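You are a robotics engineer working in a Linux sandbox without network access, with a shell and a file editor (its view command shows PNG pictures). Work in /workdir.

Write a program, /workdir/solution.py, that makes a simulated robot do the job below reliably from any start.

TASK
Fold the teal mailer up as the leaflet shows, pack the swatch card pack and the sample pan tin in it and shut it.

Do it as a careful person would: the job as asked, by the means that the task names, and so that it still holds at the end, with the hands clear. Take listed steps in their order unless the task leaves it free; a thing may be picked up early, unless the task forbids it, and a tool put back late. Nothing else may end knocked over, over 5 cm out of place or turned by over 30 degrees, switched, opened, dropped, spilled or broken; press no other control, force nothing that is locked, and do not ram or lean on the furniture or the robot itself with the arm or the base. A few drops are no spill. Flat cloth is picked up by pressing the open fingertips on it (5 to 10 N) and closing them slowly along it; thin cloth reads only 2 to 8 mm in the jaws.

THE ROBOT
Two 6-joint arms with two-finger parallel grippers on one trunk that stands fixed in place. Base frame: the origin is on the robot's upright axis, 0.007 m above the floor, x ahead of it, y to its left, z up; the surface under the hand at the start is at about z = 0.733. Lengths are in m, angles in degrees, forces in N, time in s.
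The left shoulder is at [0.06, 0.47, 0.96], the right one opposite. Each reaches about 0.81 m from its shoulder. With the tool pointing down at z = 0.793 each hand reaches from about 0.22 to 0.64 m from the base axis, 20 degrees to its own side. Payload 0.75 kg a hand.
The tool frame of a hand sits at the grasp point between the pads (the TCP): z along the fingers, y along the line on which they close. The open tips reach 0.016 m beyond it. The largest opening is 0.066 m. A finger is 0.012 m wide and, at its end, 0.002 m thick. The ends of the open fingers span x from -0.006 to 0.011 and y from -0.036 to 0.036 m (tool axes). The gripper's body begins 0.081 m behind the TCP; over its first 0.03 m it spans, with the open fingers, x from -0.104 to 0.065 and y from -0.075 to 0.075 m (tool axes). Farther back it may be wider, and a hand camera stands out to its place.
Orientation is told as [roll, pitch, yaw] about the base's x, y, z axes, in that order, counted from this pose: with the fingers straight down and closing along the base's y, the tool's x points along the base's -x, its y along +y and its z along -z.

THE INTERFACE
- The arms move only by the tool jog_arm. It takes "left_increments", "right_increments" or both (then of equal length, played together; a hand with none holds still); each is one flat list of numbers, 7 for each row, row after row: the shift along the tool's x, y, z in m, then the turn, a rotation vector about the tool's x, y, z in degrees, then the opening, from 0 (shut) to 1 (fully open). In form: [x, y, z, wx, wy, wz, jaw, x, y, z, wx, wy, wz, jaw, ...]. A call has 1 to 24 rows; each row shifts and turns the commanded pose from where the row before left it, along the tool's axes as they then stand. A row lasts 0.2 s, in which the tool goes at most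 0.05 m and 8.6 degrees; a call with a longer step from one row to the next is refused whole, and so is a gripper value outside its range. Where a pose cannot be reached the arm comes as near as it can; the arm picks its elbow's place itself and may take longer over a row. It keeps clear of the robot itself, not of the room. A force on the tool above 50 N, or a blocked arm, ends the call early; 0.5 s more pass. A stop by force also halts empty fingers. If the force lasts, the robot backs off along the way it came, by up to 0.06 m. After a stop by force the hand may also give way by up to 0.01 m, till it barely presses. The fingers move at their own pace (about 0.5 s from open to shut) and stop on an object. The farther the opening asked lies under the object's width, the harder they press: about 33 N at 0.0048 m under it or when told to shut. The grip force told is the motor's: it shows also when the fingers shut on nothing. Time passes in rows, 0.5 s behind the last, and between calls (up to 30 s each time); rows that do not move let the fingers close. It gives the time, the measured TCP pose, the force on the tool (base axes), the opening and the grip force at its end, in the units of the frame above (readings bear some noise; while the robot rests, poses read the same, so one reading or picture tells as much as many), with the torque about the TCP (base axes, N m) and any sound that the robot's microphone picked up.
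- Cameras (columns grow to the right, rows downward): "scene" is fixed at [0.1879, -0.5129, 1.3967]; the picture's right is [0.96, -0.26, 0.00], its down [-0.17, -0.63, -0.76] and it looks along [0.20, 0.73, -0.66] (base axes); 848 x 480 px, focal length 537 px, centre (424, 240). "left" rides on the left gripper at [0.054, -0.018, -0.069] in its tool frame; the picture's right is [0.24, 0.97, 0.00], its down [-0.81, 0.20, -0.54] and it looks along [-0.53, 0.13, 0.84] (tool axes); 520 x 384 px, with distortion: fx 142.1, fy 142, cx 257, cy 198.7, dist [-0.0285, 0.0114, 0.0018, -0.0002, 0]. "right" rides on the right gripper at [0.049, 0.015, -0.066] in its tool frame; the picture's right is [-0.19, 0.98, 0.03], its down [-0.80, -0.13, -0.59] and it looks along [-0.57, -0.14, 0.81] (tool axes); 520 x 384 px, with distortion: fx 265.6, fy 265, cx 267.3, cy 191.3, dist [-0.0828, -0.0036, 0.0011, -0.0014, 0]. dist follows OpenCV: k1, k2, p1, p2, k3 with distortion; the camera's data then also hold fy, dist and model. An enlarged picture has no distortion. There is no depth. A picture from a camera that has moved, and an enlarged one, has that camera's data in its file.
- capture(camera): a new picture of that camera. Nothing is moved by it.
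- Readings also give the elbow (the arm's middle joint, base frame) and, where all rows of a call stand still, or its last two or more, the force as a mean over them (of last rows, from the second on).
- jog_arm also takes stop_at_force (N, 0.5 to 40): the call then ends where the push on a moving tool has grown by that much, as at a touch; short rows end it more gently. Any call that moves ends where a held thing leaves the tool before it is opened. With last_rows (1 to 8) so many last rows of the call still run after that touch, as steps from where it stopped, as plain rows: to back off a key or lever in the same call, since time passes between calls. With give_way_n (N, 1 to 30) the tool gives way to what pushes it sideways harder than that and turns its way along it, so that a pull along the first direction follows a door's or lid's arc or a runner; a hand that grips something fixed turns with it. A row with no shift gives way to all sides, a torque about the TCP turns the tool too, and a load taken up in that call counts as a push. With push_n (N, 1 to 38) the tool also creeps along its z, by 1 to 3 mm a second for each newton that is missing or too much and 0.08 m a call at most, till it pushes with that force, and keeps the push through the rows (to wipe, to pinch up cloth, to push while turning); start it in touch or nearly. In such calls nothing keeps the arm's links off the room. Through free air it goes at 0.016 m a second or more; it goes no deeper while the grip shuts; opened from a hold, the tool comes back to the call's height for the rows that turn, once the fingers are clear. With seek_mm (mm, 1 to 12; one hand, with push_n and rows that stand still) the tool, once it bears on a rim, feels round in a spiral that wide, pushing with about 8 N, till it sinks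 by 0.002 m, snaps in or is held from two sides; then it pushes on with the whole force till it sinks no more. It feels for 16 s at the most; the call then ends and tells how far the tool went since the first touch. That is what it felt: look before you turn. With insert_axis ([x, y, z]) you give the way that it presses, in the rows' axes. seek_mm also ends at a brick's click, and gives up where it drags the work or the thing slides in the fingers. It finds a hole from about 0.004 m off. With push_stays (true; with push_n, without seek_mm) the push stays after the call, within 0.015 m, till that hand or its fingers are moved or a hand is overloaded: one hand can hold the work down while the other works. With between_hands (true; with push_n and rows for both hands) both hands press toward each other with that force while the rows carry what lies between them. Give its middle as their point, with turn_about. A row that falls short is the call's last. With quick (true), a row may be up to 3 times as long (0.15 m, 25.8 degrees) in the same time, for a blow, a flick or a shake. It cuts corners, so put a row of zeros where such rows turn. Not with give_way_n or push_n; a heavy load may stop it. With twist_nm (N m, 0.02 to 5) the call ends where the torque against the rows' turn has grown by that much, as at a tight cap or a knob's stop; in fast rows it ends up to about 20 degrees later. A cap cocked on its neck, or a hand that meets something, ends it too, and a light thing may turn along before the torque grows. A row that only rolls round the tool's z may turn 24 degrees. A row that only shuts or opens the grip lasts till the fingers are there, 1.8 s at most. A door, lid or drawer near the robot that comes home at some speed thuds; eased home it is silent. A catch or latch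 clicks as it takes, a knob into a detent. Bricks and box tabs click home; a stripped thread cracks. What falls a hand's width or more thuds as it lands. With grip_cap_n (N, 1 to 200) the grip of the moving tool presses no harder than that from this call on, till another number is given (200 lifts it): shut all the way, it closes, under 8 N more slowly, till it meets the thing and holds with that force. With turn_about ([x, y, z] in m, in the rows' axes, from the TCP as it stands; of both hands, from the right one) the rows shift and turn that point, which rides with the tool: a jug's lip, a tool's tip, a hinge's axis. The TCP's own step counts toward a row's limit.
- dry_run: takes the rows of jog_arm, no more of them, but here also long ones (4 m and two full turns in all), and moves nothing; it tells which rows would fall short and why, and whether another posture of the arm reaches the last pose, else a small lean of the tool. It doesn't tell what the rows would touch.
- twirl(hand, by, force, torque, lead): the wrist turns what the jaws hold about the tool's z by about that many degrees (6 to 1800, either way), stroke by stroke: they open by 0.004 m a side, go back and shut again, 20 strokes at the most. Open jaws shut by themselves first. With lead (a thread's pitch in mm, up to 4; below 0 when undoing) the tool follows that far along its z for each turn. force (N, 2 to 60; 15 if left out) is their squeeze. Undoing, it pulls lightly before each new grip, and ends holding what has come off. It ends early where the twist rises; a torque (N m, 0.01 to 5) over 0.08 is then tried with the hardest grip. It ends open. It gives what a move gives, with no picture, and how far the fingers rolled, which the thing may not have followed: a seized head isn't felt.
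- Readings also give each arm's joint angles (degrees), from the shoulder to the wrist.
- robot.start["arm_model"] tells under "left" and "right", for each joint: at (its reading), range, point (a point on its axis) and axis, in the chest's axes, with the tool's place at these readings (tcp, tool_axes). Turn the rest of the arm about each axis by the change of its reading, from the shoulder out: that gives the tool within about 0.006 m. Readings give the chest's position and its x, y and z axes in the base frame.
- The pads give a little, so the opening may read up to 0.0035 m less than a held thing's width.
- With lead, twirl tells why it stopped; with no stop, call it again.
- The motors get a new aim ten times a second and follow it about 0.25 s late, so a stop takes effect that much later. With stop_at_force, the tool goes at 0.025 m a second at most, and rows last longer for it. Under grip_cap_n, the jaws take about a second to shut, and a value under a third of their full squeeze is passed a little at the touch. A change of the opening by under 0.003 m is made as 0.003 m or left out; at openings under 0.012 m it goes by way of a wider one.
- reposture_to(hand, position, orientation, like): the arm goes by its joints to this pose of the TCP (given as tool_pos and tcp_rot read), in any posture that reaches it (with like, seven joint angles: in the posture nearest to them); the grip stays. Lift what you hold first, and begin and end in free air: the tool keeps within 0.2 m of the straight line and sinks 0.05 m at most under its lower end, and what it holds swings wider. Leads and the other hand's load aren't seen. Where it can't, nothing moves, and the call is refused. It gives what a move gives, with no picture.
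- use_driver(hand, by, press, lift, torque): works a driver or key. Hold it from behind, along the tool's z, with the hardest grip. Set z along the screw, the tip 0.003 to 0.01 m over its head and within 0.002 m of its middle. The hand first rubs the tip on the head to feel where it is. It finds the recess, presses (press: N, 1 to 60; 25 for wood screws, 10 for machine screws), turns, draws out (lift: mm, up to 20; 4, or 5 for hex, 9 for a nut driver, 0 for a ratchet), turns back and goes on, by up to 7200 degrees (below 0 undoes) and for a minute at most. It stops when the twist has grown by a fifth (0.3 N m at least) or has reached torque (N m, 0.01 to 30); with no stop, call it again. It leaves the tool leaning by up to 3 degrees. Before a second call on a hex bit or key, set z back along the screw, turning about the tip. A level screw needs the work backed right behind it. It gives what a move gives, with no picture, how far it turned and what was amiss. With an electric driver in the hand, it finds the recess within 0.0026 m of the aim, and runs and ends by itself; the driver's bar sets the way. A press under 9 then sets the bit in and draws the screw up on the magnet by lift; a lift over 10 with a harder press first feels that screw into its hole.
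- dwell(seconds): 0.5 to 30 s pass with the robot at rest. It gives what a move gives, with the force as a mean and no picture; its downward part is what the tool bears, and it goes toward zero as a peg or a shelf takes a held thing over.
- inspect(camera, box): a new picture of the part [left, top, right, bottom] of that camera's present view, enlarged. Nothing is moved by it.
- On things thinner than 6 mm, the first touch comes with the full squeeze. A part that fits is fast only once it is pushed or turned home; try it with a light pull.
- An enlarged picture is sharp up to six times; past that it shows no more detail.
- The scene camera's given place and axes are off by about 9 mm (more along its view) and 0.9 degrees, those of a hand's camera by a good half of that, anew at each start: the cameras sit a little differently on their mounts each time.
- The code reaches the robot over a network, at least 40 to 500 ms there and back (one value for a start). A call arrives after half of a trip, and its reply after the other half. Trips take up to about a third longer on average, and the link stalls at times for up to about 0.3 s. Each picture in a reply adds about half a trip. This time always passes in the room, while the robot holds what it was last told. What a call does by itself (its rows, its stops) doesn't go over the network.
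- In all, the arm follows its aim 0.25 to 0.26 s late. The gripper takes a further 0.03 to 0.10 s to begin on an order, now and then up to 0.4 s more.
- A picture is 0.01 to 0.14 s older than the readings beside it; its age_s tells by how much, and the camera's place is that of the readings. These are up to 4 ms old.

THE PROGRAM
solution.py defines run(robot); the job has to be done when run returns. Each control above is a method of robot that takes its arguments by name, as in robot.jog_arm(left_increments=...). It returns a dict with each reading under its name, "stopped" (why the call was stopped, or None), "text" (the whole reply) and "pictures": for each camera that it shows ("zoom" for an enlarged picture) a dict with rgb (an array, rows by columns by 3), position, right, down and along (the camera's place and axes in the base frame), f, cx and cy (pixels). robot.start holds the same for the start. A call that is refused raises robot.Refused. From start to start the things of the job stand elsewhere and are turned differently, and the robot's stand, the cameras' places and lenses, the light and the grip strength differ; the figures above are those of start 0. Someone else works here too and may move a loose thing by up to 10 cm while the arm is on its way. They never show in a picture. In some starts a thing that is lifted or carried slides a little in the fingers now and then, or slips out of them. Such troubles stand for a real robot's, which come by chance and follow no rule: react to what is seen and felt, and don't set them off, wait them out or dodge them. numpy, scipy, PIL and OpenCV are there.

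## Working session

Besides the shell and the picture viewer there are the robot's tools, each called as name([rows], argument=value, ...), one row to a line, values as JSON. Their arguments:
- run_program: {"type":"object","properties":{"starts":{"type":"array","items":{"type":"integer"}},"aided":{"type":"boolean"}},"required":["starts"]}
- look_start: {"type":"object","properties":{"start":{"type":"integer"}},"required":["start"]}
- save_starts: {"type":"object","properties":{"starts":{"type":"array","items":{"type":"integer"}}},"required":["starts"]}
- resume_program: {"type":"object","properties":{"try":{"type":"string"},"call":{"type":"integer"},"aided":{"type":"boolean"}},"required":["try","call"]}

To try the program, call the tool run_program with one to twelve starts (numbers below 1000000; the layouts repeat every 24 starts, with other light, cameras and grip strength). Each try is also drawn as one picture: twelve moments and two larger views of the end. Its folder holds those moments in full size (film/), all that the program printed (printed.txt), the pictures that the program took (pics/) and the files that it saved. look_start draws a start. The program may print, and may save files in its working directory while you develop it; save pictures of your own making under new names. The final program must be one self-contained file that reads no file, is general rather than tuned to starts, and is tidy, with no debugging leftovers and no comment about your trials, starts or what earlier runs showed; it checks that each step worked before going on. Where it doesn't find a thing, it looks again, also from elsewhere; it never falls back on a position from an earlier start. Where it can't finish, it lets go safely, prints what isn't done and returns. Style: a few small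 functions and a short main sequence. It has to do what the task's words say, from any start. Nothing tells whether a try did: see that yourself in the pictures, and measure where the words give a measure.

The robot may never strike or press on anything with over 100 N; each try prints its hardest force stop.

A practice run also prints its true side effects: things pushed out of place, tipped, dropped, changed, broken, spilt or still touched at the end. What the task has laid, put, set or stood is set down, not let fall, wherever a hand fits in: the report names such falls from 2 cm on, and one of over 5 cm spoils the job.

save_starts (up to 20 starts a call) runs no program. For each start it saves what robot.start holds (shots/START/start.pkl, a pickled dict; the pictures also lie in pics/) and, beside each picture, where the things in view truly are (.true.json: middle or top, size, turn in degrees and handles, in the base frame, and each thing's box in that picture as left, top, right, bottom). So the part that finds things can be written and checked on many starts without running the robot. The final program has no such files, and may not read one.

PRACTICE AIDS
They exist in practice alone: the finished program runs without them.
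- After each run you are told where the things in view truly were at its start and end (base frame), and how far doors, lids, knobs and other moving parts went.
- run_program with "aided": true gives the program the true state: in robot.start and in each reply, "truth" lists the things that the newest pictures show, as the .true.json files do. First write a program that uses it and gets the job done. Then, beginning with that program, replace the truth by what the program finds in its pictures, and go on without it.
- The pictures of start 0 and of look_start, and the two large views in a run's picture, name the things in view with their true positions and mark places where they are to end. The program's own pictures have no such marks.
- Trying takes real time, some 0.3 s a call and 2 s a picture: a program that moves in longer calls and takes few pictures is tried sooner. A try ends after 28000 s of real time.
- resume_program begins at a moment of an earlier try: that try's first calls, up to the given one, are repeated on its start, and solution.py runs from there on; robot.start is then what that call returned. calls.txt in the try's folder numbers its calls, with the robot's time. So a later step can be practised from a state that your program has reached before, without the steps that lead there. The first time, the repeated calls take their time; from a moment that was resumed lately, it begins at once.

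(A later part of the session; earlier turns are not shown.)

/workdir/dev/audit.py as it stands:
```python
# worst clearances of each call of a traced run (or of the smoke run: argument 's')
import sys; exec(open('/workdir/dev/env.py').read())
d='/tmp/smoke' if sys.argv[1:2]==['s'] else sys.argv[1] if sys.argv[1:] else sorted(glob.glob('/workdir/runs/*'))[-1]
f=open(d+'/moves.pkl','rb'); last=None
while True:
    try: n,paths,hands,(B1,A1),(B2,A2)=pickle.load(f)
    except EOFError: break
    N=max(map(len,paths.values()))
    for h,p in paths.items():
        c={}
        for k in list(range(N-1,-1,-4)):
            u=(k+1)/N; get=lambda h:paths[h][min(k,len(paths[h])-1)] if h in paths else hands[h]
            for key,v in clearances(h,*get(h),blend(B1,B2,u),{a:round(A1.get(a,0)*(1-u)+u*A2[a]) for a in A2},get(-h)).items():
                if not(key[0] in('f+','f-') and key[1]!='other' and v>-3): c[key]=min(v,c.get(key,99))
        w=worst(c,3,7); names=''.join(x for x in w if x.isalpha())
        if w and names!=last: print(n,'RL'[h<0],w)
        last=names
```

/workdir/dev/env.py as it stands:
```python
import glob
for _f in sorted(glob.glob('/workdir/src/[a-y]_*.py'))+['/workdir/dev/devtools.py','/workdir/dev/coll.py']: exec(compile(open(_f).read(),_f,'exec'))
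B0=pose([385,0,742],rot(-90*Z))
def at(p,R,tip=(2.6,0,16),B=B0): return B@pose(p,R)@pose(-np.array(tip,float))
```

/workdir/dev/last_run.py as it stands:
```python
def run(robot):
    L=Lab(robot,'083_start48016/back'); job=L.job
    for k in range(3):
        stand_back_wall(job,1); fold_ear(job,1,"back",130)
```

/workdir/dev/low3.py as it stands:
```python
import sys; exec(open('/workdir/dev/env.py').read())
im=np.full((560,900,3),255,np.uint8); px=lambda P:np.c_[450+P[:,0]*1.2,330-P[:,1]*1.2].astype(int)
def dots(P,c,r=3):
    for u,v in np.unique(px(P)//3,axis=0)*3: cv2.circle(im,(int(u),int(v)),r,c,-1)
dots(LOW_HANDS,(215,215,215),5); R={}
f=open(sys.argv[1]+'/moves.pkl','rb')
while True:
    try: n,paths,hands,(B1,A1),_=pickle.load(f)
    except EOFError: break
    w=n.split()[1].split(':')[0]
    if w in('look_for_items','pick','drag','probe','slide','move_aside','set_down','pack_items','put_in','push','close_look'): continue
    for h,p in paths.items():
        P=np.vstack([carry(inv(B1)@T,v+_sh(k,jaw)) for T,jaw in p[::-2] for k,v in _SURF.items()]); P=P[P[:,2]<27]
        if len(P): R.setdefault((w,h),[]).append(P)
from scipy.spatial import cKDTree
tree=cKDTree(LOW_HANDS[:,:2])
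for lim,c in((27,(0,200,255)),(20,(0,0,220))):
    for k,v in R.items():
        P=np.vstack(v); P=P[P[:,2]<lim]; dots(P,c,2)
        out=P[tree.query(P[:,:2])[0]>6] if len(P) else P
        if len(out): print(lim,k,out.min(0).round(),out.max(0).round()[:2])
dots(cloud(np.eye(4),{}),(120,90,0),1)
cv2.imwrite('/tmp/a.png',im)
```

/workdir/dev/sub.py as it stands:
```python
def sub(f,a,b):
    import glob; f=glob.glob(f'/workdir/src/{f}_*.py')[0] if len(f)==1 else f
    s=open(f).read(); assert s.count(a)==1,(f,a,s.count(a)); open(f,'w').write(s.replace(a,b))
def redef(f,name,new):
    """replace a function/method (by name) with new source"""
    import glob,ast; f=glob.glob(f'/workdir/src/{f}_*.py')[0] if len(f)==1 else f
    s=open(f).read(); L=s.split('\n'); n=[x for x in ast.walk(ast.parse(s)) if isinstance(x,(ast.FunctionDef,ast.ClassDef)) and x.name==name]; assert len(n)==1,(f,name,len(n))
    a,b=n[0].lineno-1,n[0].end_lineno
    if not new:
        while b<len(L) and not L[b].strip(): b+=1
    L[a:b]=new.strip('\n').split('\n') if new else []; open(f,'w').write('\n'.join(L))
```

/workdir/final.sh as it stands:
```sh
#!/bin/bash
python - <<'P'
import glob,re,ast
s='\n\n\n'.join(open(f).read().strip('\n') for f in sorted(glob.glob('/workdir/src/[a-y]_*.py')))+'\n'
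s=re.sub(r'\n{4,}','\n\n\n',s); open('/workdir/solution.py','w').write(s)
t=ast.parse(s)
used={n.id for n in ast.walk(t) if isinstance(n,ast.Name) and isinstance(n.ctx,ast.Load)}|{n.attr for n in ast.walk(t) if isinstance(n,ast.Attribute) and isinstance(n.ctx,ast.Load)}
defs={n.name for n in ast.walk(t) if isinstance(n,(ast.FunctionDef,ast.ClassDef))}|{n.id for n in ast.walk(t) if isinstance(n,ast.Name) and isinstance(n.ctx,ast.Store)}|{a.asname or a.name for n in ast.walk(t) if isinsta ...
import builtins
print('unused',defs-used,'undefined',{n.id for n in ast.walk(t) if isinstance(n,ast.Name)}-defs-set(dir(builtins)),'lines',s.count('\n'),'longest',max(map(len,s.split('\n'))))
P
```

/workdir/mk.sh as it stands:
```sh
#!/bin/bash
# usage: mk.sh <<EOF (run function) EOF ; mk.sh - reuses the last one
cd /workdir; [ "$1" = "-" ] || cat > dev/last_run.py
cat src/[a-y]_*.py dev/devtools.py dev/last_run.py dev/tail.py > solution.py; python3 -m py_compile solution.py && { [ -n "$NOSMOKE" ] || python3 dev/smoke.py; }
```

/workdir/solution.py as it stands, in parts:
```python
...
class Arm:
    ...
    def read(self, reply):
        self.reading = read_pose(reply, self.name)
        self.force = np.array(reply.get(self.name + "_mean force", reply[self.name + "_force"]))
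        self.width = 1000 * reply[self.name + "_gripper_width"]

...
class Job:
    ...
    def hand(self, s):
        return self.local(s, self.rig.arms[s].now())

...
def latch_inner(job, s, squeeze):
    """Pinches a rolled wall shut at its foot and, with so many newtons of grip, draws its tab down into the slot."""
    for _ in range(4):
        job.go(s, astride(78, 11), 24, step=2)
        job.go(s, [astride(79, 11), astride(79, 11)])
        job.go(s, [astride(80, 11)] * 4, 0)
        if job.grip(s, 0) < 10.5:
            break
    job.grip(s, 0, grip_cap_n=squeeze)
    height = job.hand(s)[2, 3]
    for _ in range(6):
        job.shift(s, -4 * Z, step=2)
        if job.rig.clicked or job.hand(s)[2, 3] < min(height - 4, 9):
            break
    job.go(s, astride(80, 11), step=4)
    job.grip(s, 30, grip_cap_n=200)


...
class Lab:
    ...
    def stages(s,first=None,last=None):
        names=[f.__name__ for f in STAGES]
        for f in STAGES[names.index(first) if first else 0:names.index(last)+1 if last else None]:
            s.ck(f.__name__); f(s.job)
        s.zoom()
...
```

```bash
cd /workdir && cat runs/087_start48016/log.txt | cut -c1-120; python dev/audit.py runs/087_start48016; python dev/low3.py runs/087_start48016
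```

```text
477 [stand_back_wall] R(135 108 69) e(0 0 -1) F(2 -9 3) w0 box(0 -1 0 y0 t0) Lbe=80 Lfe=85 Rbe=85 Rfe=90 back=69 front=8
478 R(70 89 37) e(0 0 -1) F(4 -8 6) w0 box(0 -1 0 y0 t0) 
479 R(87 61 56) e(0 -2 -5) F(-4 8 -6) w0 box(0 -1 0 y0 t0) back=87
480 R(135 80 79) e(-1 -3 -5) F(-1 1 -5) w0 box(0 -1 0 y0 t0) 
483 R(129 15 215) e(1 0 1) F(3 -7 0) w66 box(0 -1 0 y0 t0) 
# 484 run R q90 front=87 back=87 Rfe=90 Rbe=85 Lfe=85 Lbe=80
486 [fold_ear] R(118 -21 53) e(1 -3 -3) F(0 1 3) w0 box(0 -1 0 y0 t0) 
487 R(102 16 40) e(-1 0 1) F(3 -5 3) w0 box(0 -1 0 y0 t0) 
488 R(58 22 35) e(-1 0 2) F(4 -5 4) w0 box(0 -1 0 y0 t0) Rbe=129 back=78
490 R(105 24 35) e(-1 0 1) F(3 -5 3) w0 box(0 -1 0 y0 t0) Rbe=85
491 R(139 16 63) e(-1 -1 -3) F(-3 5 -6) w0 box(0 -1 0 y0 t0) 
493 R(129 15 215) e(-1 3 2) F(3 -7 0) w66 box(0 -1 0 y0 t0) 
# 494 run R q91 back=77
497 [stand_back_wall] R(135 108 69) e(-1 -2 1) F(2 -9 3) w0 box(0 -1 0 y0 t0) 
498 R(70 89 37) e(-1 -3 0) F(4 -8 5) w0 box(0 -1 0 y0 t0) 
499 R(87 61 56) e(0 -1 -6) F(-4 7 -6) w0 box(0 -1 0 y0 t0) back=87
500 R(135 80 79) e(1 -3 -6) F(-2 2 -5) w0 box(0 -1 0 y0 t0) 
503 R(129 15 215) e(0 1 2) F(3 -6 0) w66 box(0 -1 0 y0 t0) 
# 504 run R q91 back=87
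506 [fold_ear] R(118 -21 54) e(2 -3 -6) F(0 1 3) w0 box(0 -1 0 y0 t0) 
507 R(101 16 40) e(1 0 0) F(2 -5 2) w0 box(0 -1 0 y0 t0) 
508 R(58 22 35) e(1 0 1) F(4 -4 4) w0 box(0 -1 0 y0 t0) Rbe=127 back=78
510 R(105 24 35) e(-1 0 2) F(3 -6 3) w0 box(0 -1 0 y0 t0) Rbe=85
511 R(139 17 63) e(1 0 -4) F(-4 4 -6) w0 box(0 -1 0 y0 t0) 
513 R(129 15 215) e(0 1 2) F(2 -7 0) w66 box(0 -1 0 y0 t0) 
# 514 run R q91 back=78
517 [stand_back_wall] R(135 108 69) e(-1 0 1) F(2 -7 3) w0 box(0 -1 0 y0 t0) 
518 R(70 89 37) e(0 0 -2) F(3 -7 4) w0 box(0 -1 0 y0 t0) 
519 R(87 61 56) e(-1 -2 -5) F(-4 8 -6) w0 box(1 -1 0 y0 t0) back=87
520 R(135 80 79) e(2 -3 -6) F(-1 3 -5) w0 box(1 -1 0 y0 t0) 
523 R(129 15 215) e(2 3 0) F(3 -7 0) w66 box(1 -1 0 y0 t0) 
# 524 run R q90 back=87
526 [fold_ear] R(118 -21 54) e(1 -3 -3) F(0 1 3) w0 box(0 -1 0 y0 t0) 
527 R(101 16 40) e(0 1 3) F(3 -5 3) w0 box(0 -1 0 y0 t0) 
528 R(58 22 36) e(-1 0 1) F(5 -5 4) w0 box(0 -1 0 y0 t0) Rbe=129 back=78
530 R(105 24 35) e(-1 0 2) F(2 -5 4) w0 box(0 -1 0 y0 t0) Rbe=85
531 R(139 17 63) e(0 -1 -2) F(-3 5 -6) w0 box(0 -1 0 y0 t0) 
533 R(129 15 215) e(0 0 4) F(3 -8 0) w66 box(0 -1 0 y0 t0) 
# 534 run R q91 back=78
# END 534 t1666 real498
479 stand_back_wall:1052 R f+/Rwin=-3
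```

```bash
cd /workdir && for f in runs/0{7[0-9],8[0-9]}_start*/log.txt; do awk '/\[/{on=($0~/latch_inner/)} on' $f | grep -v '^#' | sed -E 's/.*[RL]\(-?[0-9]+ -?[0-9]+ (-?[0-9]+)\) e\([^)]*\) F\(-?[0-9]+ -?[0-9]+ (-?[0-9]+)\) w([0-9]+).*(click)?/\1:\2/' | awk -F: '$1<9{printf "%s ", $0}'; echo; done 2>/dev/null | grep . | tail -32 | cut -c1-160
```

```text
7:10 3:12 7:13 3:19 -1:21 -5:23 -9:27 -13:31 7:13 3:19 -1:19 -5:24 -9:27 -13:29 7:13 3:17 -1:22 -5:27 -9:27 -13:32 7:7 3:10 -1:6 -5:12 -9:16 -13:19 7:18 3:21 -1
7:17 3:22 -1:25 -5:29 -9:33 -13:37 7:15 3:21 -1:22 -5:27 -9:30 -13:34 7:14 3:20 -1:23 -5:28 -9:31 -13:35 7:15 3:20 -1:25 -5:30 -9:32 -13:34 7:12 3:19 -1:21 -5:2
7:17 3:22 -1:16 7:16 3:21 -1:21 -5:21 -9:21 -13:28 7:14 3:19 -1:27 -5:30 -9:34 7:14 3:21 -1:25 -5:31 7:16 3:22 -1:27 -5:32 7:17 3:22 -1:28 -5:34 
7:13 3:9 -1:14 -5:21 7:17 3:20 -1:10 -5:16 -9:24 -13:29 
7:12 3:14 7:11 3:13 
7:13 3:16 7:17 3:20 
7:9 3:9 7:9 3:16 -1:12 
7:6 3:14 -1:11 7:10 
7:9 3:11 -1:11 -5:18 -9:25 -13:28 7:14 3:12 
7:15 3:13 7:16 3:20 -1:23 -5:28 -9:19 
7:14 3:18 7:16 3:21 -1:26 -5:29 -9:31 -13:34 
7:9 3:15 -1:15 -5:13 -9:19 -13:22 7:13 3:17 -1:23 -5:25 -9:28 -13:30 7:12 3:18 -1:20 -5:24 -9:17 -13:23 7:12 3:15 -1:13 -5:17 -9:22 -13:24 7:13 3:16 -1:17 -5:15
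7:15 3:21 -1:23 -5:15 -9:21 -13:25 7:12 3:17 -1:23 -5:27 -9:31 -13:33 7:8 3:14 -1:18 -5:20 -9:20 -13:24 7:13 3:20 -1:17 -5:18 -9:23 -13:28 7:10 3:18 -1:23 -5:27
7:15 3:20 7:16 3:21 -1:17 
7:14 3:12 -1:11 -5:19 -9:23 -13:28 7:16 3:19 -1:11 -5:16 -9:24 -13:30 
7:9 3:12 7:16 3:19 -1:20 -5:22 
7:19 3:24 -1:16 7:18 
7:15 3:22 -1:25 -5:17 7:16 
7:16 3:20 -1:22 -5:25 -9:28 -13:31 7:15 3:21 
7:8 3:11 -1:18 -5:26 -9:29 -13:35 7:10 3:14 -1:10 -5:18 -9:23 -13:28 
7:11 3:10 -1:13 -5:19 -9:24 -13:28 7:14 3:15 -1:10 -5:12 
7:13 3:17 -1:18 -5:21 7:17 3:20 -1:23 -5:27 -9:30 -13:33 7:6 3:12 -1:15 -5:18 -9:19 
7:15 3:20 -1:19 -5:24 -9:25 -13:30 7:10 3:9 -1:14 -5:21 -9:27 -13:33 
7:12 3:18 -1:20 -5:23 -9:21 7:9 3:15 -1:20 -5:19 
7:16 3:20 -1:22 -5:26 -9:29 -13:31 7:19 3:22 -1:25 -5:27 -9:31 -13:33 
7:11 3:11 -1:14 -5:22 -9:28 -13:34 7:11 3:12 -1:18 -5:24 -9:30 7:14 3:21 -1:24 -5:26 -9:23 -13:28 
7:10 3:15 7:12 3:15 
7:12 3:15 -1:19 -5:22 -9:22 -13:26 7:14 3:20 -1:23 -5:26 -9:29 -13:33 7:15 3:20 
7:12 3:13 7:13 
7:11 3:14 -1:15 -5:18 -9:23 -13:28 7:14 3:13 -1:14 -5:18 -9:24 -13:33 7:14 3:14 -1:15 -5:18 -9:26 -13:32 7:15 3:19 -1:19 -5:17 -9:23 -13:29 7:14 3:22 -1:13 -5:1
7:17 3:16 -1:14 -5:21 -9:25 -13:31 7:12 3:22 -1:24 -5:21 7:14 3:13 -1:12 -5:17 -9:24 -13:31 7:5 3:10 -1:20 -5:26 -9:32 6:7 
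7:14 3:18 -1:12 -5:18 -9:24 -13:30 7:13 3:19 -1:19 7:19 3:11 
```

```bash
cd /workdir && python - <<'P'
exec(open('dev/sub.py').read())
sub('g','if job.rig.clicked or job.hand(s)[2, 3] < min(height - 4, 9):','if job.rig.clicked or job.hand(s)[2, 3] < min(height - 4, 9) or job.rig.arms[s].force[2] > 31:')
P
./mk.sh <<'E'
def run(robot):
    L=Lab(robot,'080_start4807/fold_sides'); L.stages('fold_sides','fold_sides')
E
./final.sh; cp solution.py cand_088.py
```

```text
smoke ok 212
unused {'__init__', 'run', '_'} undefined {'trouble'} lines 1638 longest 140
```

run_program(starts=[2400,4803,7204,9605,12008,14410,16811,19213,21615,24017,26419,28822])

```text
start 2400: the program ran to its end; ended at 379 s after 188 calls; force stops 0; side effects: post cards on the floor; picture: runs/088_start2400/film.png
truly, at the start (base frame, m): teal mailer middle [0.358, 0.144, 0.734], turned -172.0 degrees; swatch card pack middle [0.449, -0.189, 0.741], turned 79.0 degrees; teal mailer inside top [0.359, 0.14, 0.736], turned -172.0 degrees; sample pan tin middle [0.442, 0.357, 0.742], turned 47.0 degrees; teal mailer front wall middle [0.348, 0.223, 0.734], turned to 0.0 degrees (shut 90.0, open 0.0); teal mailer left front ear middle [0.449, 0.236, 0.734], turned to -0.0 degrees (shut 90.0, open 0.0); teal mailer right lid wing middle [0.287, -0.027, 0.734], turned to 0.0 degrees (shut 90.0, open 0.0); teal mailer left outer wall middle [0.47, 0.159, 0.734], turned to -0.0 degrees (shut 90.0, open 0.0); teal mailer right front ear middle [0.246, 0.208, 0.734], turned to -0.0 degrees (shut 90.0, open 0.0); teal mailer right back ear middle [0.267, 0.052, 0.734], turned to 0.0 degrees (shut 90.0, open 0.0); teal mailer left wall top middle [0.502, 0.163, 0.734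], turned to -0.0 degrees (shut 90.0, open 0.0); teal mailer lid middle [0.38, -0.015, 0.734], turned to -0.0 degrees (shut 90.0, open 0.0); teal mailer back wall middle [0.369, 0.064, 0.734], turned to -0.0 degrees (shut 90.0, open 0.0); teal mailer left inner wall middle [0.533, 0.167, 0.734], turned to -0.0 degrees (shut 90.0, open 0.0); teal mailer tuck flap middle [0.39, -0.089, 0.734], turned to -0.0 degrees (shut 90.0, open 0.0); teal mailer right outer wall middle [0.247, 0.129, 0.734], turned to -0.0 degrees (shut 90.0, open 0.0)
truly, at the end (base frame, m): teal mailer middle [0.358, 0.144, 0.734], turned -172.0 degrees; swatch card pack middle [0.596, -0.139, 0.017], turned 172.0 degrees; teal mailer inside top [0.359, 0.14, 0.736], turned -172.0 degrees; sample pan tin middle [0.442, 0.357, 0.742], turned 47.0 degrees; teal mailer front wall middle [0.348, 0.223, 0.734], turned to 0.0 degrees (shut 90.0, open 0.0); teal mailer right front ear middle [0.246, 0.208, 0.734], turned to -0.0 degrees (shut 90.0, open 0.0); teal mailer left front ear middle [0.449, 0.236, 0.734], turned to -0.0 degrees (shut 90.0, open 0.0); teal mailer right outer wall middle [0.247, 0.129, 0.734], turned to -0.0 degrees (shut 90.0, open 0.0); teal mailer right wall top middle [0.215, 0.124, 0.734], turned to -0.0 degrees (shut 90.0, open 0.0); teal mailer left outer wall middle [0.47, 0.159, 0.734], turned to -0.0 degrees (shut 90.0, open 0.0); teal mailer right inner wall middle [0.184, 0.12, 0.734], turned to -0.0 degrees (shut 90.0, open 0.0); teal mailer left wall top middle [0.502, 0.163, 0.734], turned to -0.0 degrees (shut 90.0, open 0.0); teal mailer tuck flap middle [0.39, -0.089, 0.734], turned to -0.0 degrees (shut 90.0, open 0.0); teal mailer left inner wall middle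 [0.533, 0.167, 0.734], turned to -0.0 degrees (shut 90.0, open 0.0); teal mailer back wall middle [0.369, 0.064, 0.734], turned to -0.0 degrees (shut 90.0, open 0.0)
truly, parts that move: teal mailer front wall turns from 90 (shut) to 0 (open) degrees: 0 at the start, 0 to 0 on the way, 0 at the end; teal mailer left front ear turns from 90 (shut) to 0 (open) degrees: -0 at the start, -0 to -0 on the way, -0 at the end; teal mailer right lid wing turns from 90 (shut) to 0 (open) degrees: 0 at the start, 0 to 0 on the way, 0 at the end; teal mailer left outer wall turns from 90 (shut) to 0 (open) degrees: -0 at the start, -0 to -0 on the way, -0 at the end; teal mailer right front ear turns from 90 (shut) to 0 (open) degrees: -0 at the start, -0 to -0 on the way, -0 at the end; teal mailer right back ear turns from 90 (shut) to 0 (open) degrees: 0 at the start, 0 to 0 on the way, 0 at the end; teal mailer left wall top turns from 90 (shut) to 0 (open) degrees: -0 at the start, -0 to -0 on the way, -0 at the end; teal mailer lid turns from 90 (shut) to 0 (open) degrees: -0 at the start, -0 to -0 on the way, -0 at the end
Stopped: a pose was out of reach. Not done: fold walls, fold sides, pack, crease lid, shut.

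start 4803: the program ran to its end; ended at 2370 s after 721 calls; force stops 0; side effects: none; picture: runs/088_start4803/film.png
truly, at the start (base frame, m): teal mailer middle [0.466, -0.159, 0.736], turned -10.0 degrees; swatch card pack middle [0.287, -0.469, 0.744], turned -18.0 degrees; teal mailer inside top [0.467, -0.155, 0.738], turned -10.0 degrees; sample pan tin middle [0.455, 0.205, 0.743], turned -174.0 degrees; teal mailer left lid wing middle [0.402, 0.014, 0.736], turned to 0.0 degrees (shut 90.0, open 0.0); teal mailer left back ear middle [0.379, -0.064, 0.736], turned to 0.0 degrees (shut 90.0, open 0.0); teal mailer front wall middle [0.452, -0.238, 0.736], turned to 0.0 degrees (shut 90.0, open 0.0); teal mailer left front ear middle [0.351, -0.219, 0.736], turned to -0.0 degrees (shut 90.0, open 0.0); teal mailer lid middle [0.494, -0.002, 0.736], turned to -0.0 degrees (shut 90.0, open 0.0); teal mailer left wall top middle [0.323, -0.134, 0.736], turned to -0.0 degrees (shut 90.0, open 0.0); teal mailer left outer wall middle [0.355, -0.14, 0.736], turned to -0.0 degrees (shut 90.0, open 0.0); teal mailer back wall middle [0.48, -0.08, 0.736], turned to -0.0 degrees (shut 90.0, open 0.0); teal mailer left inner wall middle [0.292, -0.129, 0.736], turned to -0.0 degrees (shut 90.0, open 0.0); teal mailer tuck flap middle [0.507, 0.072, 0.736], turned to -0.0 degrees (shut 90.0, open 0.0); teal mailer right front ear middle [0.553, -0.255, 0.736], turned to -0.0 degrees (shut 90.0, open 0.0); teal mailer right lid wing middle [0.585, -0.018, 0.736], turned to 0.0 degrees (shut 90.0, open 0.0)
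truly, at the end (base frame, m): teal mailer middle [0.392, 0.002, 0.736], turned -88.0 degrees; swatch card pack middle [0.401, 0.044, 0.747], turned 174.0 degrees; sample pan tin middle [0.397, -0.017, 0.746], turned -177.0 degrees; teal mailer left wall top middle [0.389, 0.082, 0.794], turned to 93.8 degrees (shut 90.0, open 0.0); teal mailer right wall top middle [0.395, -0.078, 0.794], turned to 93.7 degrees (shut 90.0, open 0.0); teal mailer left front ear middle [0.36, 0.081, 0.764], turned to 89.4 degrees (shut 90.0, open 0.0); teal mailer left outer wall middle [0.389, 0.086, 0.766], turned to 89.5 degrees (shut 90.0, open 0.0); teal mailer left inner wall middle [0.389, 0.079, 0.766], turned to 85.4 degrees (shut 90.0, open 0.0); teal mailer right outer wall middle [0.395, -0.081, 0.766], turned to 89.5 degrees (shut 90.0, open 0.0); teal mailer right inner wall middle [0.395, -0.074, 0.766], turned to 85.6 degrees (shut 90.0, open 0.0); teal mailer right lid wing middle [0.396, -0.07, 0.771], turned to 88.9 degrees (shut 90.0, open 0.0)
truly, parts that move: teal mailer left lid wing turns from 90 (shut) to 0 (open) degrees: 0 at the start, 0 to 152.9 on the way, 90.1 at the end; teal mailer left back ear turns from 90 (shut) to 0 (open) degrees: 0 at the start, -19.7 to 137.2 on the way, 89.4 at the end; teal mailer front wall turns from 90 (shut) to 0 (open) degrees: 0 at the start, 0 to 144.1 on the way, 89.3 at the end; teal mailer left front ear turns from 90 (shut) to 0 (open) degrees: -0 at the start, -20.9 to 139.2 on the way, 89.4 at the end; teal mailer lid turns from 90 (shut) to 0 (open) degrees: -0 at the start, -3.1 to 91.5 on the way, 91.5 at the end; teal mailer left wall top turns from 90 (shut) to 0 (open) degrees: -0 at the start, -0.1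 to 98.5 on the way, 93.8 at the end; teal mailer left outer wall turns from 90 (shut) to 0 (open) degrees: -0 at the start, -0 to 90.5 on the way, 89.5 at the end; teal mailer back wall turns from 90 (shut) to 0 (open) degrees: -0 at the start, -0 to 91.3 on the way, 91.2 at the end

start 7204: the program ran to its end; ended at 2191 s after 700 calls; force stops 0; side effects: none; picture: runs/088_start7204/film.png
truly, at the start (base frame, m): teal mailer middle [0.317, -0.022, 0.744], turned -102.0 degrees; swatch card pack middle [0.321, -0.299, 0.751], turned 167.0 degrees; teal mailer inside top [0.32, -0.023, 0.746], turned -102.0 degrees; sample pan tin middle [0.419, 0.239, 0.753], turned 152.0 degrees; teal mailer right lid wing middle [0.454, -0.146, 0.744], turned to 0.0 degrees (shut 90.0, open 0.0); teal mailer right back ear middle [0.373, -0.138, 0.744], turned to 0.0 degrees (shut 90.0, open 0.0); teal mailer right inner wall middle [0.281, -0.195, 0.744], turned to -0.0 degrees (shut 90.0, open 0.0); teal mailer right wall top middle [0.287, -0.164, 0.744], turned to -0.0 degrees (shut 90.0, open 0.0); teal mailer left front ear middle [0.26, 0.094, 0.744], turned to -0.0 degrees (shut 90.0, open 0.0); teal mailer right outer wall middle [0.294, -0.132, 0.744], turned to -0.0 degrees (shut 90.0, open 0.0); teal mailer left outer wall middle [0.339, 0.088, 0.744], turned to -0.0 degrees (shut 90.0, open 0.0); teal mailer left wall top middle [0.346, 0.12, 0.744], turned to -0.0 degrees (shut 90.0, open 0.0); teal mailer front wall middle [0.238, -0.006, 0.744], turned to -0.0 degrees (shut 90.0, open 0.0); teal mailer left inner wall middle [0.352, 0.151, 0.744], turned to -0.0 degrees (shut 90.0, open 0.0); teal mailer lid middle [0.473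, -0.054, 0.744], turned to -0.0 degrees (shut 90.0, open 0.0); teal mailer left back ear middle [0.415, 0.062, 0.744], turned to 0.0 degrees (shut 90.0, open 0.0)
truly, at the end (base frame, m): teal mailer middle [0.382, 0.001, 0.744], turned -86.0 degrees; swatch card pack middle [0.382, 0.039, 0.754], turned 0.0 degrees; teal mailer inside top [0.386, 0.001, 0.746], turned -86.0 degrees; sample pan tin middle [0.387, -0.021, 0.756], turned 4.0 degrees; teal mailer right wall top middle [0.387, -0.08, 0.802], turned to 91.6 degrees (shut 90.0, open 0.0); teal mailer left wall top middle [0.377, 0.081, 0.802], turned to 93.9 degrees (shut 90.0, open 0.0); teal mailer right front ear middle [0.358, -0.081, 0.772], turned to 89.4 degrees (shut 90.0, open 0.0); teal mailer right outer wall middle [0.387, -0.083, 0.774], turned to 89.5 degrees (shut 90.0, open 0.0); teal mailer left outer wall middle [0.377, 0.084, 0.774], turned to 89.5 degrees (shut 90.0, open 0.0); teal mailer left front ear middle [0.348, 0.079, 0.772], turned to 89.4 degrees (shut 90.0, open 0.0); teal mailer right inner wall middle [0.387, -0.076, 0.774], turned to 87.7 degrees (shut 90.0, open 0.0); teal mailer right lid wing middle [0.388, -0.072, 0.779], turned to 89.2 degrees (shut 90.0, open 0.0); teal mailer left inner wall middle [0.377, 0.077, 0.774], turned to 85.3 degrees (shut 90.0, open 0.0); teal mailer left lid wing middle [0.379, 0.073, 0.779], turned to 89.4 degrees (shut 90.0, open 0.0); teal mailer right back ear middle [0.415, -0.078, 0.772], turned to 89.5 degrees (shut 90.0, open 0.0)
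truly, parts that move: teal mailer right lid wing turns from 90 (shut) to 0 (open) degrees: 0 at the start, 0 to 149.4 on the way, 89.2 at the end; teal mailer right back ear turns from 90 (shut) to 0 (open) degrees: 0 at the start, -19.2 to 140.5 on the way, 89.5 at the end; teal mailer right inner wall turns from 90 (shut) to 0 (open) degrees: -0 at the start, -0 to 110.3 on the way, 87.7 at the end; teal mailer right wall top turns from 90 (shut) to 0 (open) degrees: -0 at the start, -0 to 91.8 on the way, 91.6 at the end; teal mailer left front ear turns from 90 (shut) to 0 (open) degrees: -0 at the start, -18.4 to 140.4 on the way, 89.4 at the end; teal mailer right outer wall turns from 90 (shut) to 0 (open) degrees: -0 at the start, -0.1 to 90.6 on the way, 89.5 at the end; teal mailer left outer wall turns from 90 (shut) to 0 (open) degrees: -0 at the start, -0.1 to 90.5 on the way, 89.5 at the end; teal mailer left wall top turns from 90 (shut) to 0 (open) degrees: -0 at the start, -0.1 to 98.5 on the way, 93.9 at the end

start 9605: the program ran to its end; ended at 2447 s after 821 calls; force stops 0; side effects: none; picture: runs/088_start9605/film.png
truly, at the start (base frame, m): teal mailer middle [0.418, 0.159, 0.744], turned -21.0 degrees; swatch card pack middle [0.398, -0.148, 0.751], turned -90.0 degrees; teal mailer inside top [0.419, 0.163, 0.745], turned -21.0 degrees; sample pan tin middle [0.311, 0.341, 0.751], turned 154.0 degrees; teal mailer left front ear middle [0.294, 0.123, 0.744], turned to -0.0 degrees (shut 90.0, open 0.0); teal mailer front wall middle [0.389, 0.084, 0.744], turned to 0.0 degrees (shut 90.0, open 0.0); teal mailer left lid wing middle [0.389, 0.342, 0.744], turned to 0.0 degrees (shut 90.0, open 0.0);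 teal mailer tuck flap middle [0.503, 0.377, 0.744], turned to -0.0 degrees (shut 90.0, open 0.0); teal mailer lid middle [0.476, 0.308, 0.744], turned to -0.0 degrees (shut 90.0, open 0.0); teal mailer left back ear middle [0.351, 0.27, 0.744], turned to 0.0 degrees (shut 90.0, open 0.0); teal mailer right front ear middle [0.485, 0.048, 0.744], turned to -0.0 degrees (shut 90.0, open 0.0); teal mailer left outer wall middle [0.313, 0.2, 0.744], turned to -0.0 degrees (shut 90.0, open 0.0); teal mailer back wall middle [0.447, 0.234, 0.744], turned to -0.0 degrees (shut 90.0, open 0.0); teal mailer left wall top middle [0.283, 0.212, 0.744], turned to -0.0 degrees (shut 90.0, open 0.0); teal mailer right lid wing middle [0.563, 0.274, 0.744], turned to 0.0 degrees (shut 90.0, open 0.0); teal mailer left inner wall middle [0.254, 0.223, 0.744], turned to -0.0 degrees (shut 90.0, open 0.0)
truly, at the end (base frame, m): teal mailer middle [0.385, 0.005, 0.744], turned -86.0 degrees; swatch card pack middle [0.388, 0.044, 0.754], turned 180.0 degrees; teal mailer inside top [0.389, 0.005, 0.745], turned -86.0 degrees; sample pan tin middle [0.39, -0.018, 0.754], turned 3.0 degrees; teal mailer left wall top middle [0.38, 0.085, 0.802], turned to 91.9 degrees (shut 90.0, open 0.0); teal mailer left outer wall middle [0.38, 0.088, 0.773], turned to 89.5 degrees (shut 90.0, open 0.0); teal mailer left front ear middle [0.351, 0.083, 0.772], turned to 89.4 degrees (shut 90.0, open 0.0); teal mailer right wall top middle [0.39, -0.075, 0.802], turned to 90.6 degrees (shut 90.0, open 0.0); teal mailer left inner wall middle [0.38, 0.081, 0.773], turned to 87.4 degrees (shut 90.0, open 0.0); teal mailer right outer wall middle [0.391, -0.079, 0.773], turned to 89.5 degrees (shut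 90.0, open 0.0); teal mailer right inner wall middle [0.39, -0.071, 0.773], turned to 88.7 degrees (shut 90.0, open 0.0); teal mailer right lid wing middle [0.391, -0.067, 0.778], turned to 89.2 degrees (shut 90.0, open 0.0)
truly, parts that move: teal mailer left front ear turns from 90 (shut) to 0 (open) degrees: -0 at the start, -20.4 to 141.7 on the way, 89.4 at the end; teal mailer front wall turns from 90 (shut) to 0 (open) degrees: 0 at the start, 0 to 144 on the way, 89.3 at the end; teal mailer left lid wing turns from 90 (shut) to 0 (open) degrees: 0 at the start, 0 to 150.5 on the way, 89.7 at the end; teal mailer tuck flap turns from 90 (shut) to 0 (open) degrees: -0 at the start, -0 to 112.8 on the way, 88 at the end; teal mailer lid turns from 90 (shut) to 0 (open) degrees: -0 at the start, -3.4 to 91.5 on the way, 91.5 at the end; teal mailer left back ear turns from 90 (shut) to 0 (open) degrees: 0 at the start, -19.4 to 136.9 on the way, 89.4 at the end; teal mailer right front ear turns from 90 (shut) to 0 (open) degrees: -0 at the start, -21 to 146.5 on the way, 89.4 at the end; teal mailer left outer wall turns from 90 (shut) to 0 (open) degrees: -0 at the start, -0 to 90.5 on the way, 89.5 at the end

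start 12008: the program ran to its end; ended at 1288 s after 466 calls; force stops 0; side effects: none; picture: runs/088_start12008/film.png
truly, at the start (base frame, m): teal mailer middle [0.336, 0.084, 0.737], turned -64.0 degrees; swatch card pack middle [0.517, -0.28, 0.744], turned 97.0 degrees; teal mailer inside top [0.34, 0.086, 0.739], turned -64.0 degrees; sample pan tin middle [0.351, 0.351, 0.745], turned 108.0 degrees; teal mailer left lid wing middle [0.438, 0.238, 0.737], turned to 0.0 degrees (shut 90.0, open 0.0); teal mailer left back ear middle [0.362, 0.211, 0.737], turned to 0.0 degrees (shut 90.0, open 0.0); teal mailer lid middle [0.479, 0.155, 0.737], turned to -0.0 degrees (shut 90.0, open 0.0); teal mailer tuck flap middle [0.546, 0.188, 0.737], turned to -0.0 degrees (shut 90.0, open 0.0); teal mailer back wall middle [0.408, 0.12, 0.737], turned to -0.0 degrees (shut 90.0, open 0.0); teal mailer left outer wall middle [0.286, 0.185, 0.737], turned to -0.0 degrees (shut 90.0, open 0.0); teal mailer left wall top middle [0.272, 0.214, 0.737], turned to -0.0 degrees (shut 90.0, open 0.0); teal mailer left inner wall middle [0.258, 0.242, 0.737], turned to -0.0 degrees (shut 90.0, open 0.0); teal mailer right front ear middle [0.311, -0.043, 0.737], turned to -0.0 degrees (shut 90.0, open 0.0); teal mailer right lid wing middle [0.52, 0.071, 0.737], turned to 0.0 degrees (shut 90.0, open 0.0); teal mailer front wall middle [0.264, 0.048, 0.737], turned to 0.0 degrees (shut 90.0, open 0.0); teal mailer right outer wall middle [0.386, -0.017, 0.737], turned to -0.0 degrees (shut 90.0, open 0.0)
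truly, at the end (base frame, m): teal mailer middle [0.451, 0.003, 0.738], turned -117.0 degrees; swatch card pack middle [0.517, -0.28, 0.744], turned 97.0 degrees; teal mailer inside top [0.454, 0.001, 0.739], turned -117.0 degrees; sample pan tin middle [0.325, 0.419, 0.745], turned 166.0 degrees; teal mailer right inner wall middle [0.37, -0.154, 0.738], turned to -0.0 degrees (shut 90.0, open 0.0); teal mailer right lid wing middle [0.486, -0.12, 0.84], turned to 0.7 degrees (shut 90.0, open 0.0); teal mailer right wall top middle [0.384, -0.126, 0.738], turned to 1.2 degrees (shut 90.0, open 0.0); teal mailer left front ear middle [0.452, 0.118, 0.765], turned to 5.6 degrees (shut 90.0, open 0.0); teal mailer right back ear middle [0.459, -0.116, 0.763], turned to -4.9 degrees (shut 90.0, open 0.0); teal mailer right outer wall middle [0.399, -0.097, 0.738], turned to -0.0 degrees (shut 90.0, open 0.0); teal mailer right front ear middle [0.354, -0.062, 0.765], turned to -6.0 degrees (shut 90.0, open 0.0); teal mailer left inner wall middle [0.532, 0.16, 0.738], turned to -0.0 degrees (shut 90.0, open 0.0); teal mailer tuck flap middle [0.55, -0.048, 0.91], turned to -0.0 degrees (shut 90.0, open 0.0); teal mailer left wall top middle [0.517, 0.132, 0.738], turned to -0.0 degrees (shut 90.0, open 0.0); teal mailer left outer wall middle [0.503, 0.103, 0.738], turned to 0.6 degrees (shut 90.0, open 0.0)
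truly, parts that move: teal mailer left lid wing turns from 90 (shut) to 0 (open) degrees: 0 at the start, 0 to 0.1 on the way, 0 at the end; teal mailer left back ear turns from 90 (shut) to 0 (open) degrees: 0 at the start, -15.9 to 133.8 on the way, 79.5 at the end; teal mailer lid turns from 90 (shut) to 0 (open) degrees: -0 at the start, -0 to 0.3 on the way, 0.3 at the end; teal mailer tuck flap turns from 90 (shut) to 0 (open) degrees: -0 at the start, -0 to -0 on the way, -0 at the end; teal mailer back wall turns from 90 (shut) to 0 (open) degrees: -0 at the start, -0.2 to 83.5 on the way, 70.5 at the end; teal mailer left outer wall turns from 90 (shut) to 0 (open) degrees: -0 at the start, -0 to 0.9 on the way, 0.6 at the end; teal mailer left wall top turns from 90 (shut) to 0 (open) degrees: -0 at the start, -0 to -0 on the way, -0 at the end; teal mailer left inner wall turns from 90 (shut) to 0 (open) degrees: -0 at the start, -0 to -0 on the way, -0 at the end
Stopped: a pose was out of reach. Not done: fold sides, pack, crease lid, shut.

start 14410: the program ran to its end; ended at 3280 s after 921 calls; force stops 0; side effects: none; picture: runs/088_start14410/film.png
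truly, at the start (base frame, m): teal mailer middle [0.31, -0.201, 0.735], turned -111.0 degrees; swatch card pack middle [0.302, -0.486, 0.742], turned -29.0 degrees; teal mailer inside top [0.314, -0.202, 0.736], turned -111.0 degrees; sample pan tin middle [0.345, 0.137, 0.743], turned 31.0 degrees; teal mailer left front ear middle [0.272, -0.077, 0.735], turned to -0.0 degrees (shut 90.0, open 0.0); teal mailer left wall top middle [0.361, -0.065, 0.735], turned to -0.0 degrees (shut 90.0, open 0.0); teal mailer left inner wall middle [0.373, -0.036, 0.735], turned to -0.0 degrees (shut 90.0, open 0.0); teal mailer left outer wall middle [0.35, -0.096, 0.735], turned to -0.0 degrees (shut 90.0, open 0.0); teal mailer right back ear middle [0.348, -0.325, 0.735], turned to 0.0 degrees (shut 90.0, open 0.0); teal mailer right lid wing middle [0.427, -0.344, 0.735], turned to 0.0 degrees (shut 90.0, open 0.0); teal mailer front wall middle [0.235, -0.173, 0.735], turned to 0.0 degrees (shut 90.0, open 0.0); teal mailer right wall top middle [0.259, -0.336, 0.735], turned to -0.0 degrees (shut 90.0, open 0.0); teal mailer right inner wall middle [0.248, -0.366, 0.735], turned to -0.0 degrees (shut 90.0, open 0.0); teal mailer right outer wall middle [0.271, -0.306, 0.735], turned to -0.0 degrees (shut 90.0, open 0.0); teal mailer left back ear middle [0.42, -0.133, 0.735], turned to 0.0 degrees (shut 90.0, open 0.0); teal mailer back wall middle [0.386, -0.229, 0.735], turned to -0.0 degrees (shut 90.0, open 0.0)
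truly, at the end (base frame, m): teal mailer middle [0.381, 0.002, 0.735], turned -86.0 degrees; teal mailer left wall top middle [0.374, 0.082, 0.793], turned to 93.9 degrees (shut 90.0, open 0.0); teal mailer right wall top middle [0.387, -0.078, 0.793], turned to 90.0 degrees (shut 90.0, open 0.0); teal mailer left outer wall middle [0.374, 0.085, 0.764], turned to 89.5 degrees (shut 90.0, open 0.0); teal mailer left front ear middle [0.345, 0.08, 0.763], turned to 89.4 degrees (shut 90.0, open 0.0); teal mailer right outer wall middle [0.387, -0.081, 0.764], turned to 89.5 degrees (shut 90.0, open 0.0); teal mailer left inner wall middle [0.375, 0.078, 0.764], turned to 85.4 degrees (shut 90.0, open 0.0); teal mailer left lid wing middle [0.376, 0.074, 0.77], turned to 89.2 degrees (shut 90.0, open 0.0); teal mailer right inner wall middle [0.386, -0.074, 0.765], turned to 89.3 degrees (shut 90.0, open 0.0); teal mailer right lid wing middle [0.387, -0.07, 0.77], turned to 89.2 degrees (shut 90.0, open 0.0); mailer leaflet middle [0.695, -0.286, 0.866], turned -102.0 degrees
truly, parts that move: teal mailer left front ear turns from 90 (shut) to 0 (open) degrees: -0 at the start, -19.9 to 138.8 on the way, 89.4 at the end; teal mailer left wall top turns from 90 (shut) to 0 (open) degrees: -0 at the start, -0.1 to 98.7 on the way, 93.9 at the end; teal mailer left inner wall turns from 90 (shut) to 0 (open) degrees: -0 at the start, -0.1 to 109.8 on the way, 85.4 at the end; teal mailer left outer wall turns from 90 (shut) to 0 (open) degrees: -0 at the start, -0 to 90.5 on the way, 89.5 at the end; teal mailer right back ear turns from 90 (shut) to 0 (open) degrees: 0 at the start, -20.6 to 141.7 on the way, 89.4 at the end; teal mailer right lid wing turns from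 90 (shut) to 0 (open) degrees: 0 at the start, 0 to 149.5 on the way, 89.2 at the end; teal mailer front wall turns from 90 (shut) to 0 (open) degrees: 0 at the start, 0 to 143.9 on the way, 89.3 at the end; teal mailer right wall top turns from 90 (shut) to 0 (open) degrees: -0 at the start, -0 to 90.3 on the way, 90 at the end

start 16811: the program ran to its end; ended at 2929 s after 941 calls; force stops 0; side effects: none; picture: runs/088_start16811/film.png
truly, at the start (base frame, m): teal mailer middle [0.347, 0.007, 0.736], turned -50.0 degrees; swatch card pack middle [0.304, -0.307, 0.743], turned 139.0 degrees; teal mailer inside top [0.35, 0.01, 0.738], turned -50.0 degrees; sample pan tin middle [0.467, 0.321, 0.743], turned 150.0 degrees; teal mailer right front ear middle [0.353, -0.122, 0.736], turned to -0.0 degrees (shut 90.0, open 0.0); teal mailer front wall middle [0.286, -0.045, 0.736], turned to 0.0 degrees (shut 90.0, open 0.0); teal mailer right outer wall middle [0.42, -0.079, 0.736], turned to -0.0 degrees (shut 90.0, open 0.0); teal mailer right wall top middle [0.441, -0.103, 0.736], turned to -0.0 degrees (shut 90.0, open 0.0); teal mailer right inner wall middle [0.461, -0.127, 0.736], turned to -0.0 degrees (shut 90.0, open 0.0); teal mailer right back ear middle [0.474, -0.02, 0.736], turned to 0.0 degrees (shut 90.0, open 0.0); teal mailer left front ear middle [0.22, 0.034, 0.736], turned to -0.0 degrees (shut 90.0, open 0.0); teal mailer back wall middle [0.409, 0.059, 0.736], turned to -0.0 degrees (shut 90.0, open 0.0); teal mailer left outer wall middle [0.274, 0.093, 0.736], turned to -0.0 degrees (shut 90.0, open 0.0); teal mailer left back ear middle [0.341, 0.136, 0.736], turned to 0.0 degrees (shut 90.0, open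 0.0); teal mailer left wall top middle [0.253, 0.118, 0.736], turned to -0.0 degrees (shut 90.0, open 0.0); teal mailer left inner wall middle [0.233, 0.142, 0.736], turned to -0.0 degrees (shut 90.0, open 0.0)
truly, at the end (base frame, m): teal mailer middle [0.381, -0.019, 0.736], turned -89.0 degrees; swatch card pack middle [0.386, 0.023, 0.747], turned -7.0 degrees; teal mailer inside top [0.385, -0.019, 0.738], turned -89.0 degrees; sample pan tin middle [0.384, -0.038, 0.746], turned 1.0 degrees; teal mailer right wall top middle [0.382, -0.099, 0.794], turned to 93.9 degrees (shut 90.0, open 0.0); teal mailer right front ear middle [0.353, -0.099, 0.764], turned to 89.4 degrees (shut 90.0, open 0.0); teal mailer right outer wall middle [0.383, -0.102, 0.766], turned to 89.5 degrees (shut 90.0, open 0.0); teal mailer right inner wall middle [0.382, -0.095, 0.766], turned to 85.3 degrees (shut 90.0, open 0.0); teal mailer right lid wing middle [0.383, -0.09, 0.771], turned to 90.6 degrees (shut 90.0, open 0.0); teal mailer left wall top middle [0.381, 0.061, 0.794], turned to 93.8 degrees (shut 90.0, open 0.0); teal mailer left front ear middle [0.351, 0.061, 0.764], turned to 89.4 degrees (shut 90.0, open 0.0); teal mailer left outer wall middle [0.38, 0.065, 0.766], turned to 89.5 degrees (shut 90.0, open 0.0); teal mailer left inner wall middle [0.381, 0.058, 0.766], turned to 85.5 degrees (shut 90.0, open 0.0)
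truly, parts that move: teal mailer right front ear turns from 90 (shut) to 0 (open) degrees: -0 at the start, -23.9 to 150.9 on the way, 89.4 at the end; teal mailer front wall turns from 90 (shut) to 0 (open) degrees: 0 at the start, -0.2 to 145 on the way, 89.3 at the end; teal mailer right outer wall turns from 90 (shut) to 0 (open) degrees: -0 at the start, -0.1 to 90.5 on the way, 89.5 at the end; teal mailer right wall top turns from 90 (shut) to 0 (open) degrees: -0 at the start, -0 to 97.9 on the way, 93.9 at the end; teal mailer right inner wall turns from 90 (shut) to 0 (open) degrees: -0 at the start, -0 to 109.8 on the way, 85.3 at the end; teal mailer right back ear turns from 90 (shut) to 0 (open) degrees: 0 at the start, -22.8 to 145.9 on the way, 89.4 at the end; teal mailer left front ear turns from 90 (shut) to 0 (open) degrees: -0 at the start, -22.6 to 139.4 on the way, 89.4 at the end; teal mailer back wall turns from 90 (shut) to 0 (open) degrees: -0 at the start, -0 to 91.3 on the way, 91.2 at the end

start 19213: the program ran to its end; ended at 2850 s after 929 calls; force stops 0; side effects: none; picture: runs/088_start19213/film.png
truly, at the start (base frame, m): teal mailer middle [0.416, -0.055, 0.75], turned 125.0 degrees; swatch card pack middle [0.423, -0.324, 0.758], turned 131.0 degrees; teal mailer inside top [0.413, -0.057, 0.752], turned 125.0 degrees; sample pan tin middle [0.407, 0.246, 0.758], turned 146.0 degrees; teal mailer right inner wall middle [0.314, 0.089, 0.75], turned to -0.0 degrees (shut 90.0, open 0.0); teal mailer right wall top middle [0.332, 0.063, 0.75], turned to -0.0 degrees (shut 90.0, open 0.0); teal mailer right outer wall middle [0.351, 0.037, 0.75], turned to -0.0 degrees (shut 90.0, open 0.0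); teal mailer right front ear middle [0.422, 0.074, 0.75], turned to -0.0 degrees (shut 90.0, open 0.0); teal mailer right back ear middle [0.292, -0.017, 0.75], turned to 0.0 degrees (shut 90.0, open 0.0); teal mailer lid middle [0.286, -0.147, 0.75], turned to -0.0 degrees (shut 90.0, open 0.0); teal mailer back wall middle [0.35, -0.101, 0.75], turned to -0.0 degrees (shut 90.0, open 0.0); teal mailer left lid wing middle [0.339, -0.223, 0.75], turned to 0.0 degrees (shut 90.0, open 0.0); teal mailer front wall middle [0.482, -0.009, 0.75], turned to 0.0 degrees (shut 90.0, open 0.0); teal mailer left back ear middle [0.411, -0.184, 0.75], turned to 0.0 degrees (shut 90.0, open 0.0); teal mailer tuck flap middle [0.224, -0.19, 0.75], turned to -0.0 degrees (shut 90.0, open 0.0); teal mailer right lid wing middle [0.232, -0.071, 0.75], turned to 0.0 degrees (shut 90.0, open 0.0)
truly, at the end (base frame, m): teal mailer middle [0.377, -0.001, 0.75], turned -89.0 degrees; swatch card pack middle [0.386, 0.039, 0.761], turned -6.0 degrees; teal mailer inside top [0.381, -0.001, 0.752], turned -89.0 degrees; sample pan tin middle [0.39, -0.024, 0.761], turned 1.0 degrees; teal mailer right wall top middle [0.379, -0.082, 0.808], turned to 90.2 degrees (shut 90.0, open 0.0); teal mailer left wall top middle [0.375, 0.079, 0.808], turned to 91.3 degrees (shut 90.0, open 0.0); teal mailer right outer wall middle [0.379, -0.085, 0.78], turned to 89.5 degrees (shut 90.0, open 0.0); teal mailer left front ear middle [0.346, 0.078, 0.778], turned to 89.4 degrees (shut 90.0, open 0.0); teal mailer left outer wall middle [0.375, 0.082, 0.78], turned to 89.5 degrees (shut 90.0, open 0.0); teal mailer right inner wall middle [0.379, -0.078, 0.78], turned to 89.1 degrees (shut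 90.0, open 0.0); teal mailer right lid wing middle [0.38, -0.074, 0.785], turned to 89.3 degrees (shut 90.0, open 0.0); teal mailer left inner wall middle [0.375, 0.075, 0.78], turned to 88.0 degrees (shut 90.0, open 0.0)
truly, parts that move: teal mailer right inner wall turns from 90 (shut) to 0 (open) degrees: -0 at the start, -0 to 111 on the way, 89.1 at the end; teal mailer right wall top turns from 90 (shut) to 0 (open) degrees: -0 at the start, -0 to 90.5 on the way, 90.2 at the end; teal mailer right outer wall turns from 90 (shut) to 0 (open) degrees: -0 at the start, -0.1 to 90.6 on the way, 89.5 at the end; teal mailer right front ear turns from 90 (shut) to 0 (open) degrees: -0 at the start, -20.9 to 148.4 on the way, 89.4 at the end; teal mailer right back ear turns from 90 (shut) to 0 (open) degrees: 0 at the start, -21.1 to 140.8 on the way, 89.4 at the end; teal mailer lid turns from 90 (shut) to 0 (open) degrees: -0 at the start, -3.6 to 91.5 on the way, 91.5 at the end; teal mailer back wall turns from 90 (shut) to 0 (open) degrees: -0 at the start, -0 to 91.3 on the way, 91.1 at the end; teal mailer left lid wing turns from 90 (shut) to 0 (open) degrees: 0 at the start, 0 to 149.8 on the way, 89.5 at the end

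start 21615: the program ran to its end; ended at 2432 s after 810 calls; force stops 0; side effects: none; picture: runs/088_start21615/film.png
truly, at the start (base frame, m): teal mailer middle [0.45, 0.2, 0.738], turned 157.0 degrees; swatch card pack middle [0.374, -0.191, 0.745], turned 132.0 degrees; teal mailer inside top [0.448, 0.196, 0.739], turned 157.0 degrees; sample pan tin middle [0.543, 0.359, 0.745], turned 69.0 degrees; teal mailer tuck flap middle [0.359, -0.017, 0.738], turned to -0.0 degrees (shut 90.0, open 0.0); teal mailer right lid wing middle [0.302, 0.089, 0.738], turned to 0.0 degrees (shut 90.0, open 0.0); teal mailer lid middle [0.388, 0.053, 0.738], turned to -0.0 degrees (shut 90.0, open 0.0); teal mailer right back ear middle [0.325, 0.167, 0.738], turned to 0.0 degrees (shut 90.0, open 0.0); teal mailer left lid wing middle [0.473, 0.016, 0.738], turned to 0.0 degrees (shut 90.0, open 0.0); teal mailer back wall middle [0.418, 0.125, 0.738], turned to -0.0 degrees (shut 90.0, open 0.0); teal mailer right front ear middle [0.386, 0.312, 0.738], turned to -0.0 degrees (shut 90.0, open 0.0); teal mailer front wall middle [0.481, 0.273, 0.738], turned to 0.0 degrees (shut 90.0, open 0.0); teal mailer left back ear middle [0.513, 0.087, 0.738], turned to 0.0 degrees (shut 90.0, open 0.0); teal mailer right outer wall middle [0.346, 0.243, 0.738], turned to -0.0 degrees (shut 90.0, open 0.0); teal mailer right wall top middle [0.316, 0.256, 0.738], turned to -0.0 degrees (shut 90.0, open 0.0); teal mailer right inner wall middle [0.287, 0.268, 0.738], turned to -0.0 degrees (shut 90.0, open 0.0)
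truly, at the end (base frame, m): teal mailer middle [0.382, 0.017, 0.738], turned -88.0 degrees; swatch card pack middle [0.39, 0.041, 0.748], turned 179.0 degrees; teal mailer inside top [0.386, 0.018, 0.739], turned -88.0 degrees; sample pan tin middle [0.392, -0.006, 0.748], turned 0.0 degrees; teal mailer left wall top middle [0.38, 0.098, 0.796], turned to 89.7 degrees (shut 90.0, open 0.0); teal mailer left front ear middle [0.351, 0.097, 0.766], turned to 89.4 degrees (shut 90.0, open 0.0); teal mailer left outer wall middle [0.38, 0.101, 0.767], turned to 89.5 degrees (shut 90.0, open 0.0); teal mailer left inner wall middle [0.38, 0.094, 0.768], turned to 89.6 degrees (shut 90.0, open 0.0); teal mailer left lid wing middle [0.381, 0.09, 0.772], turned to 89.9 degrees (shut 90.0, open 0.0); teal mailer right wall top middle [0.384, -0.063, 0.796], turned to 90.7 degrees (shut 90.0, open 0.0); teal mailer right outer wall middle [0.384, -0.066, 0.767], turned to 89.5 degrees (shut 90.0, open 0.0); teal mailer right inner wall middle [0.384, -0.059, 0.768], turned to 88.6 degrees (shut 90.0, open 0.0); teal mailer right lid wing middle [0.385, -0.055, 0.772], turned to 88.9 degrees (shut 90.0, open 0.0); teal mailer lid middle [0.382, 0.017, 0.794], turned to 91.5 degrees (shut 90.0, open 0.0)
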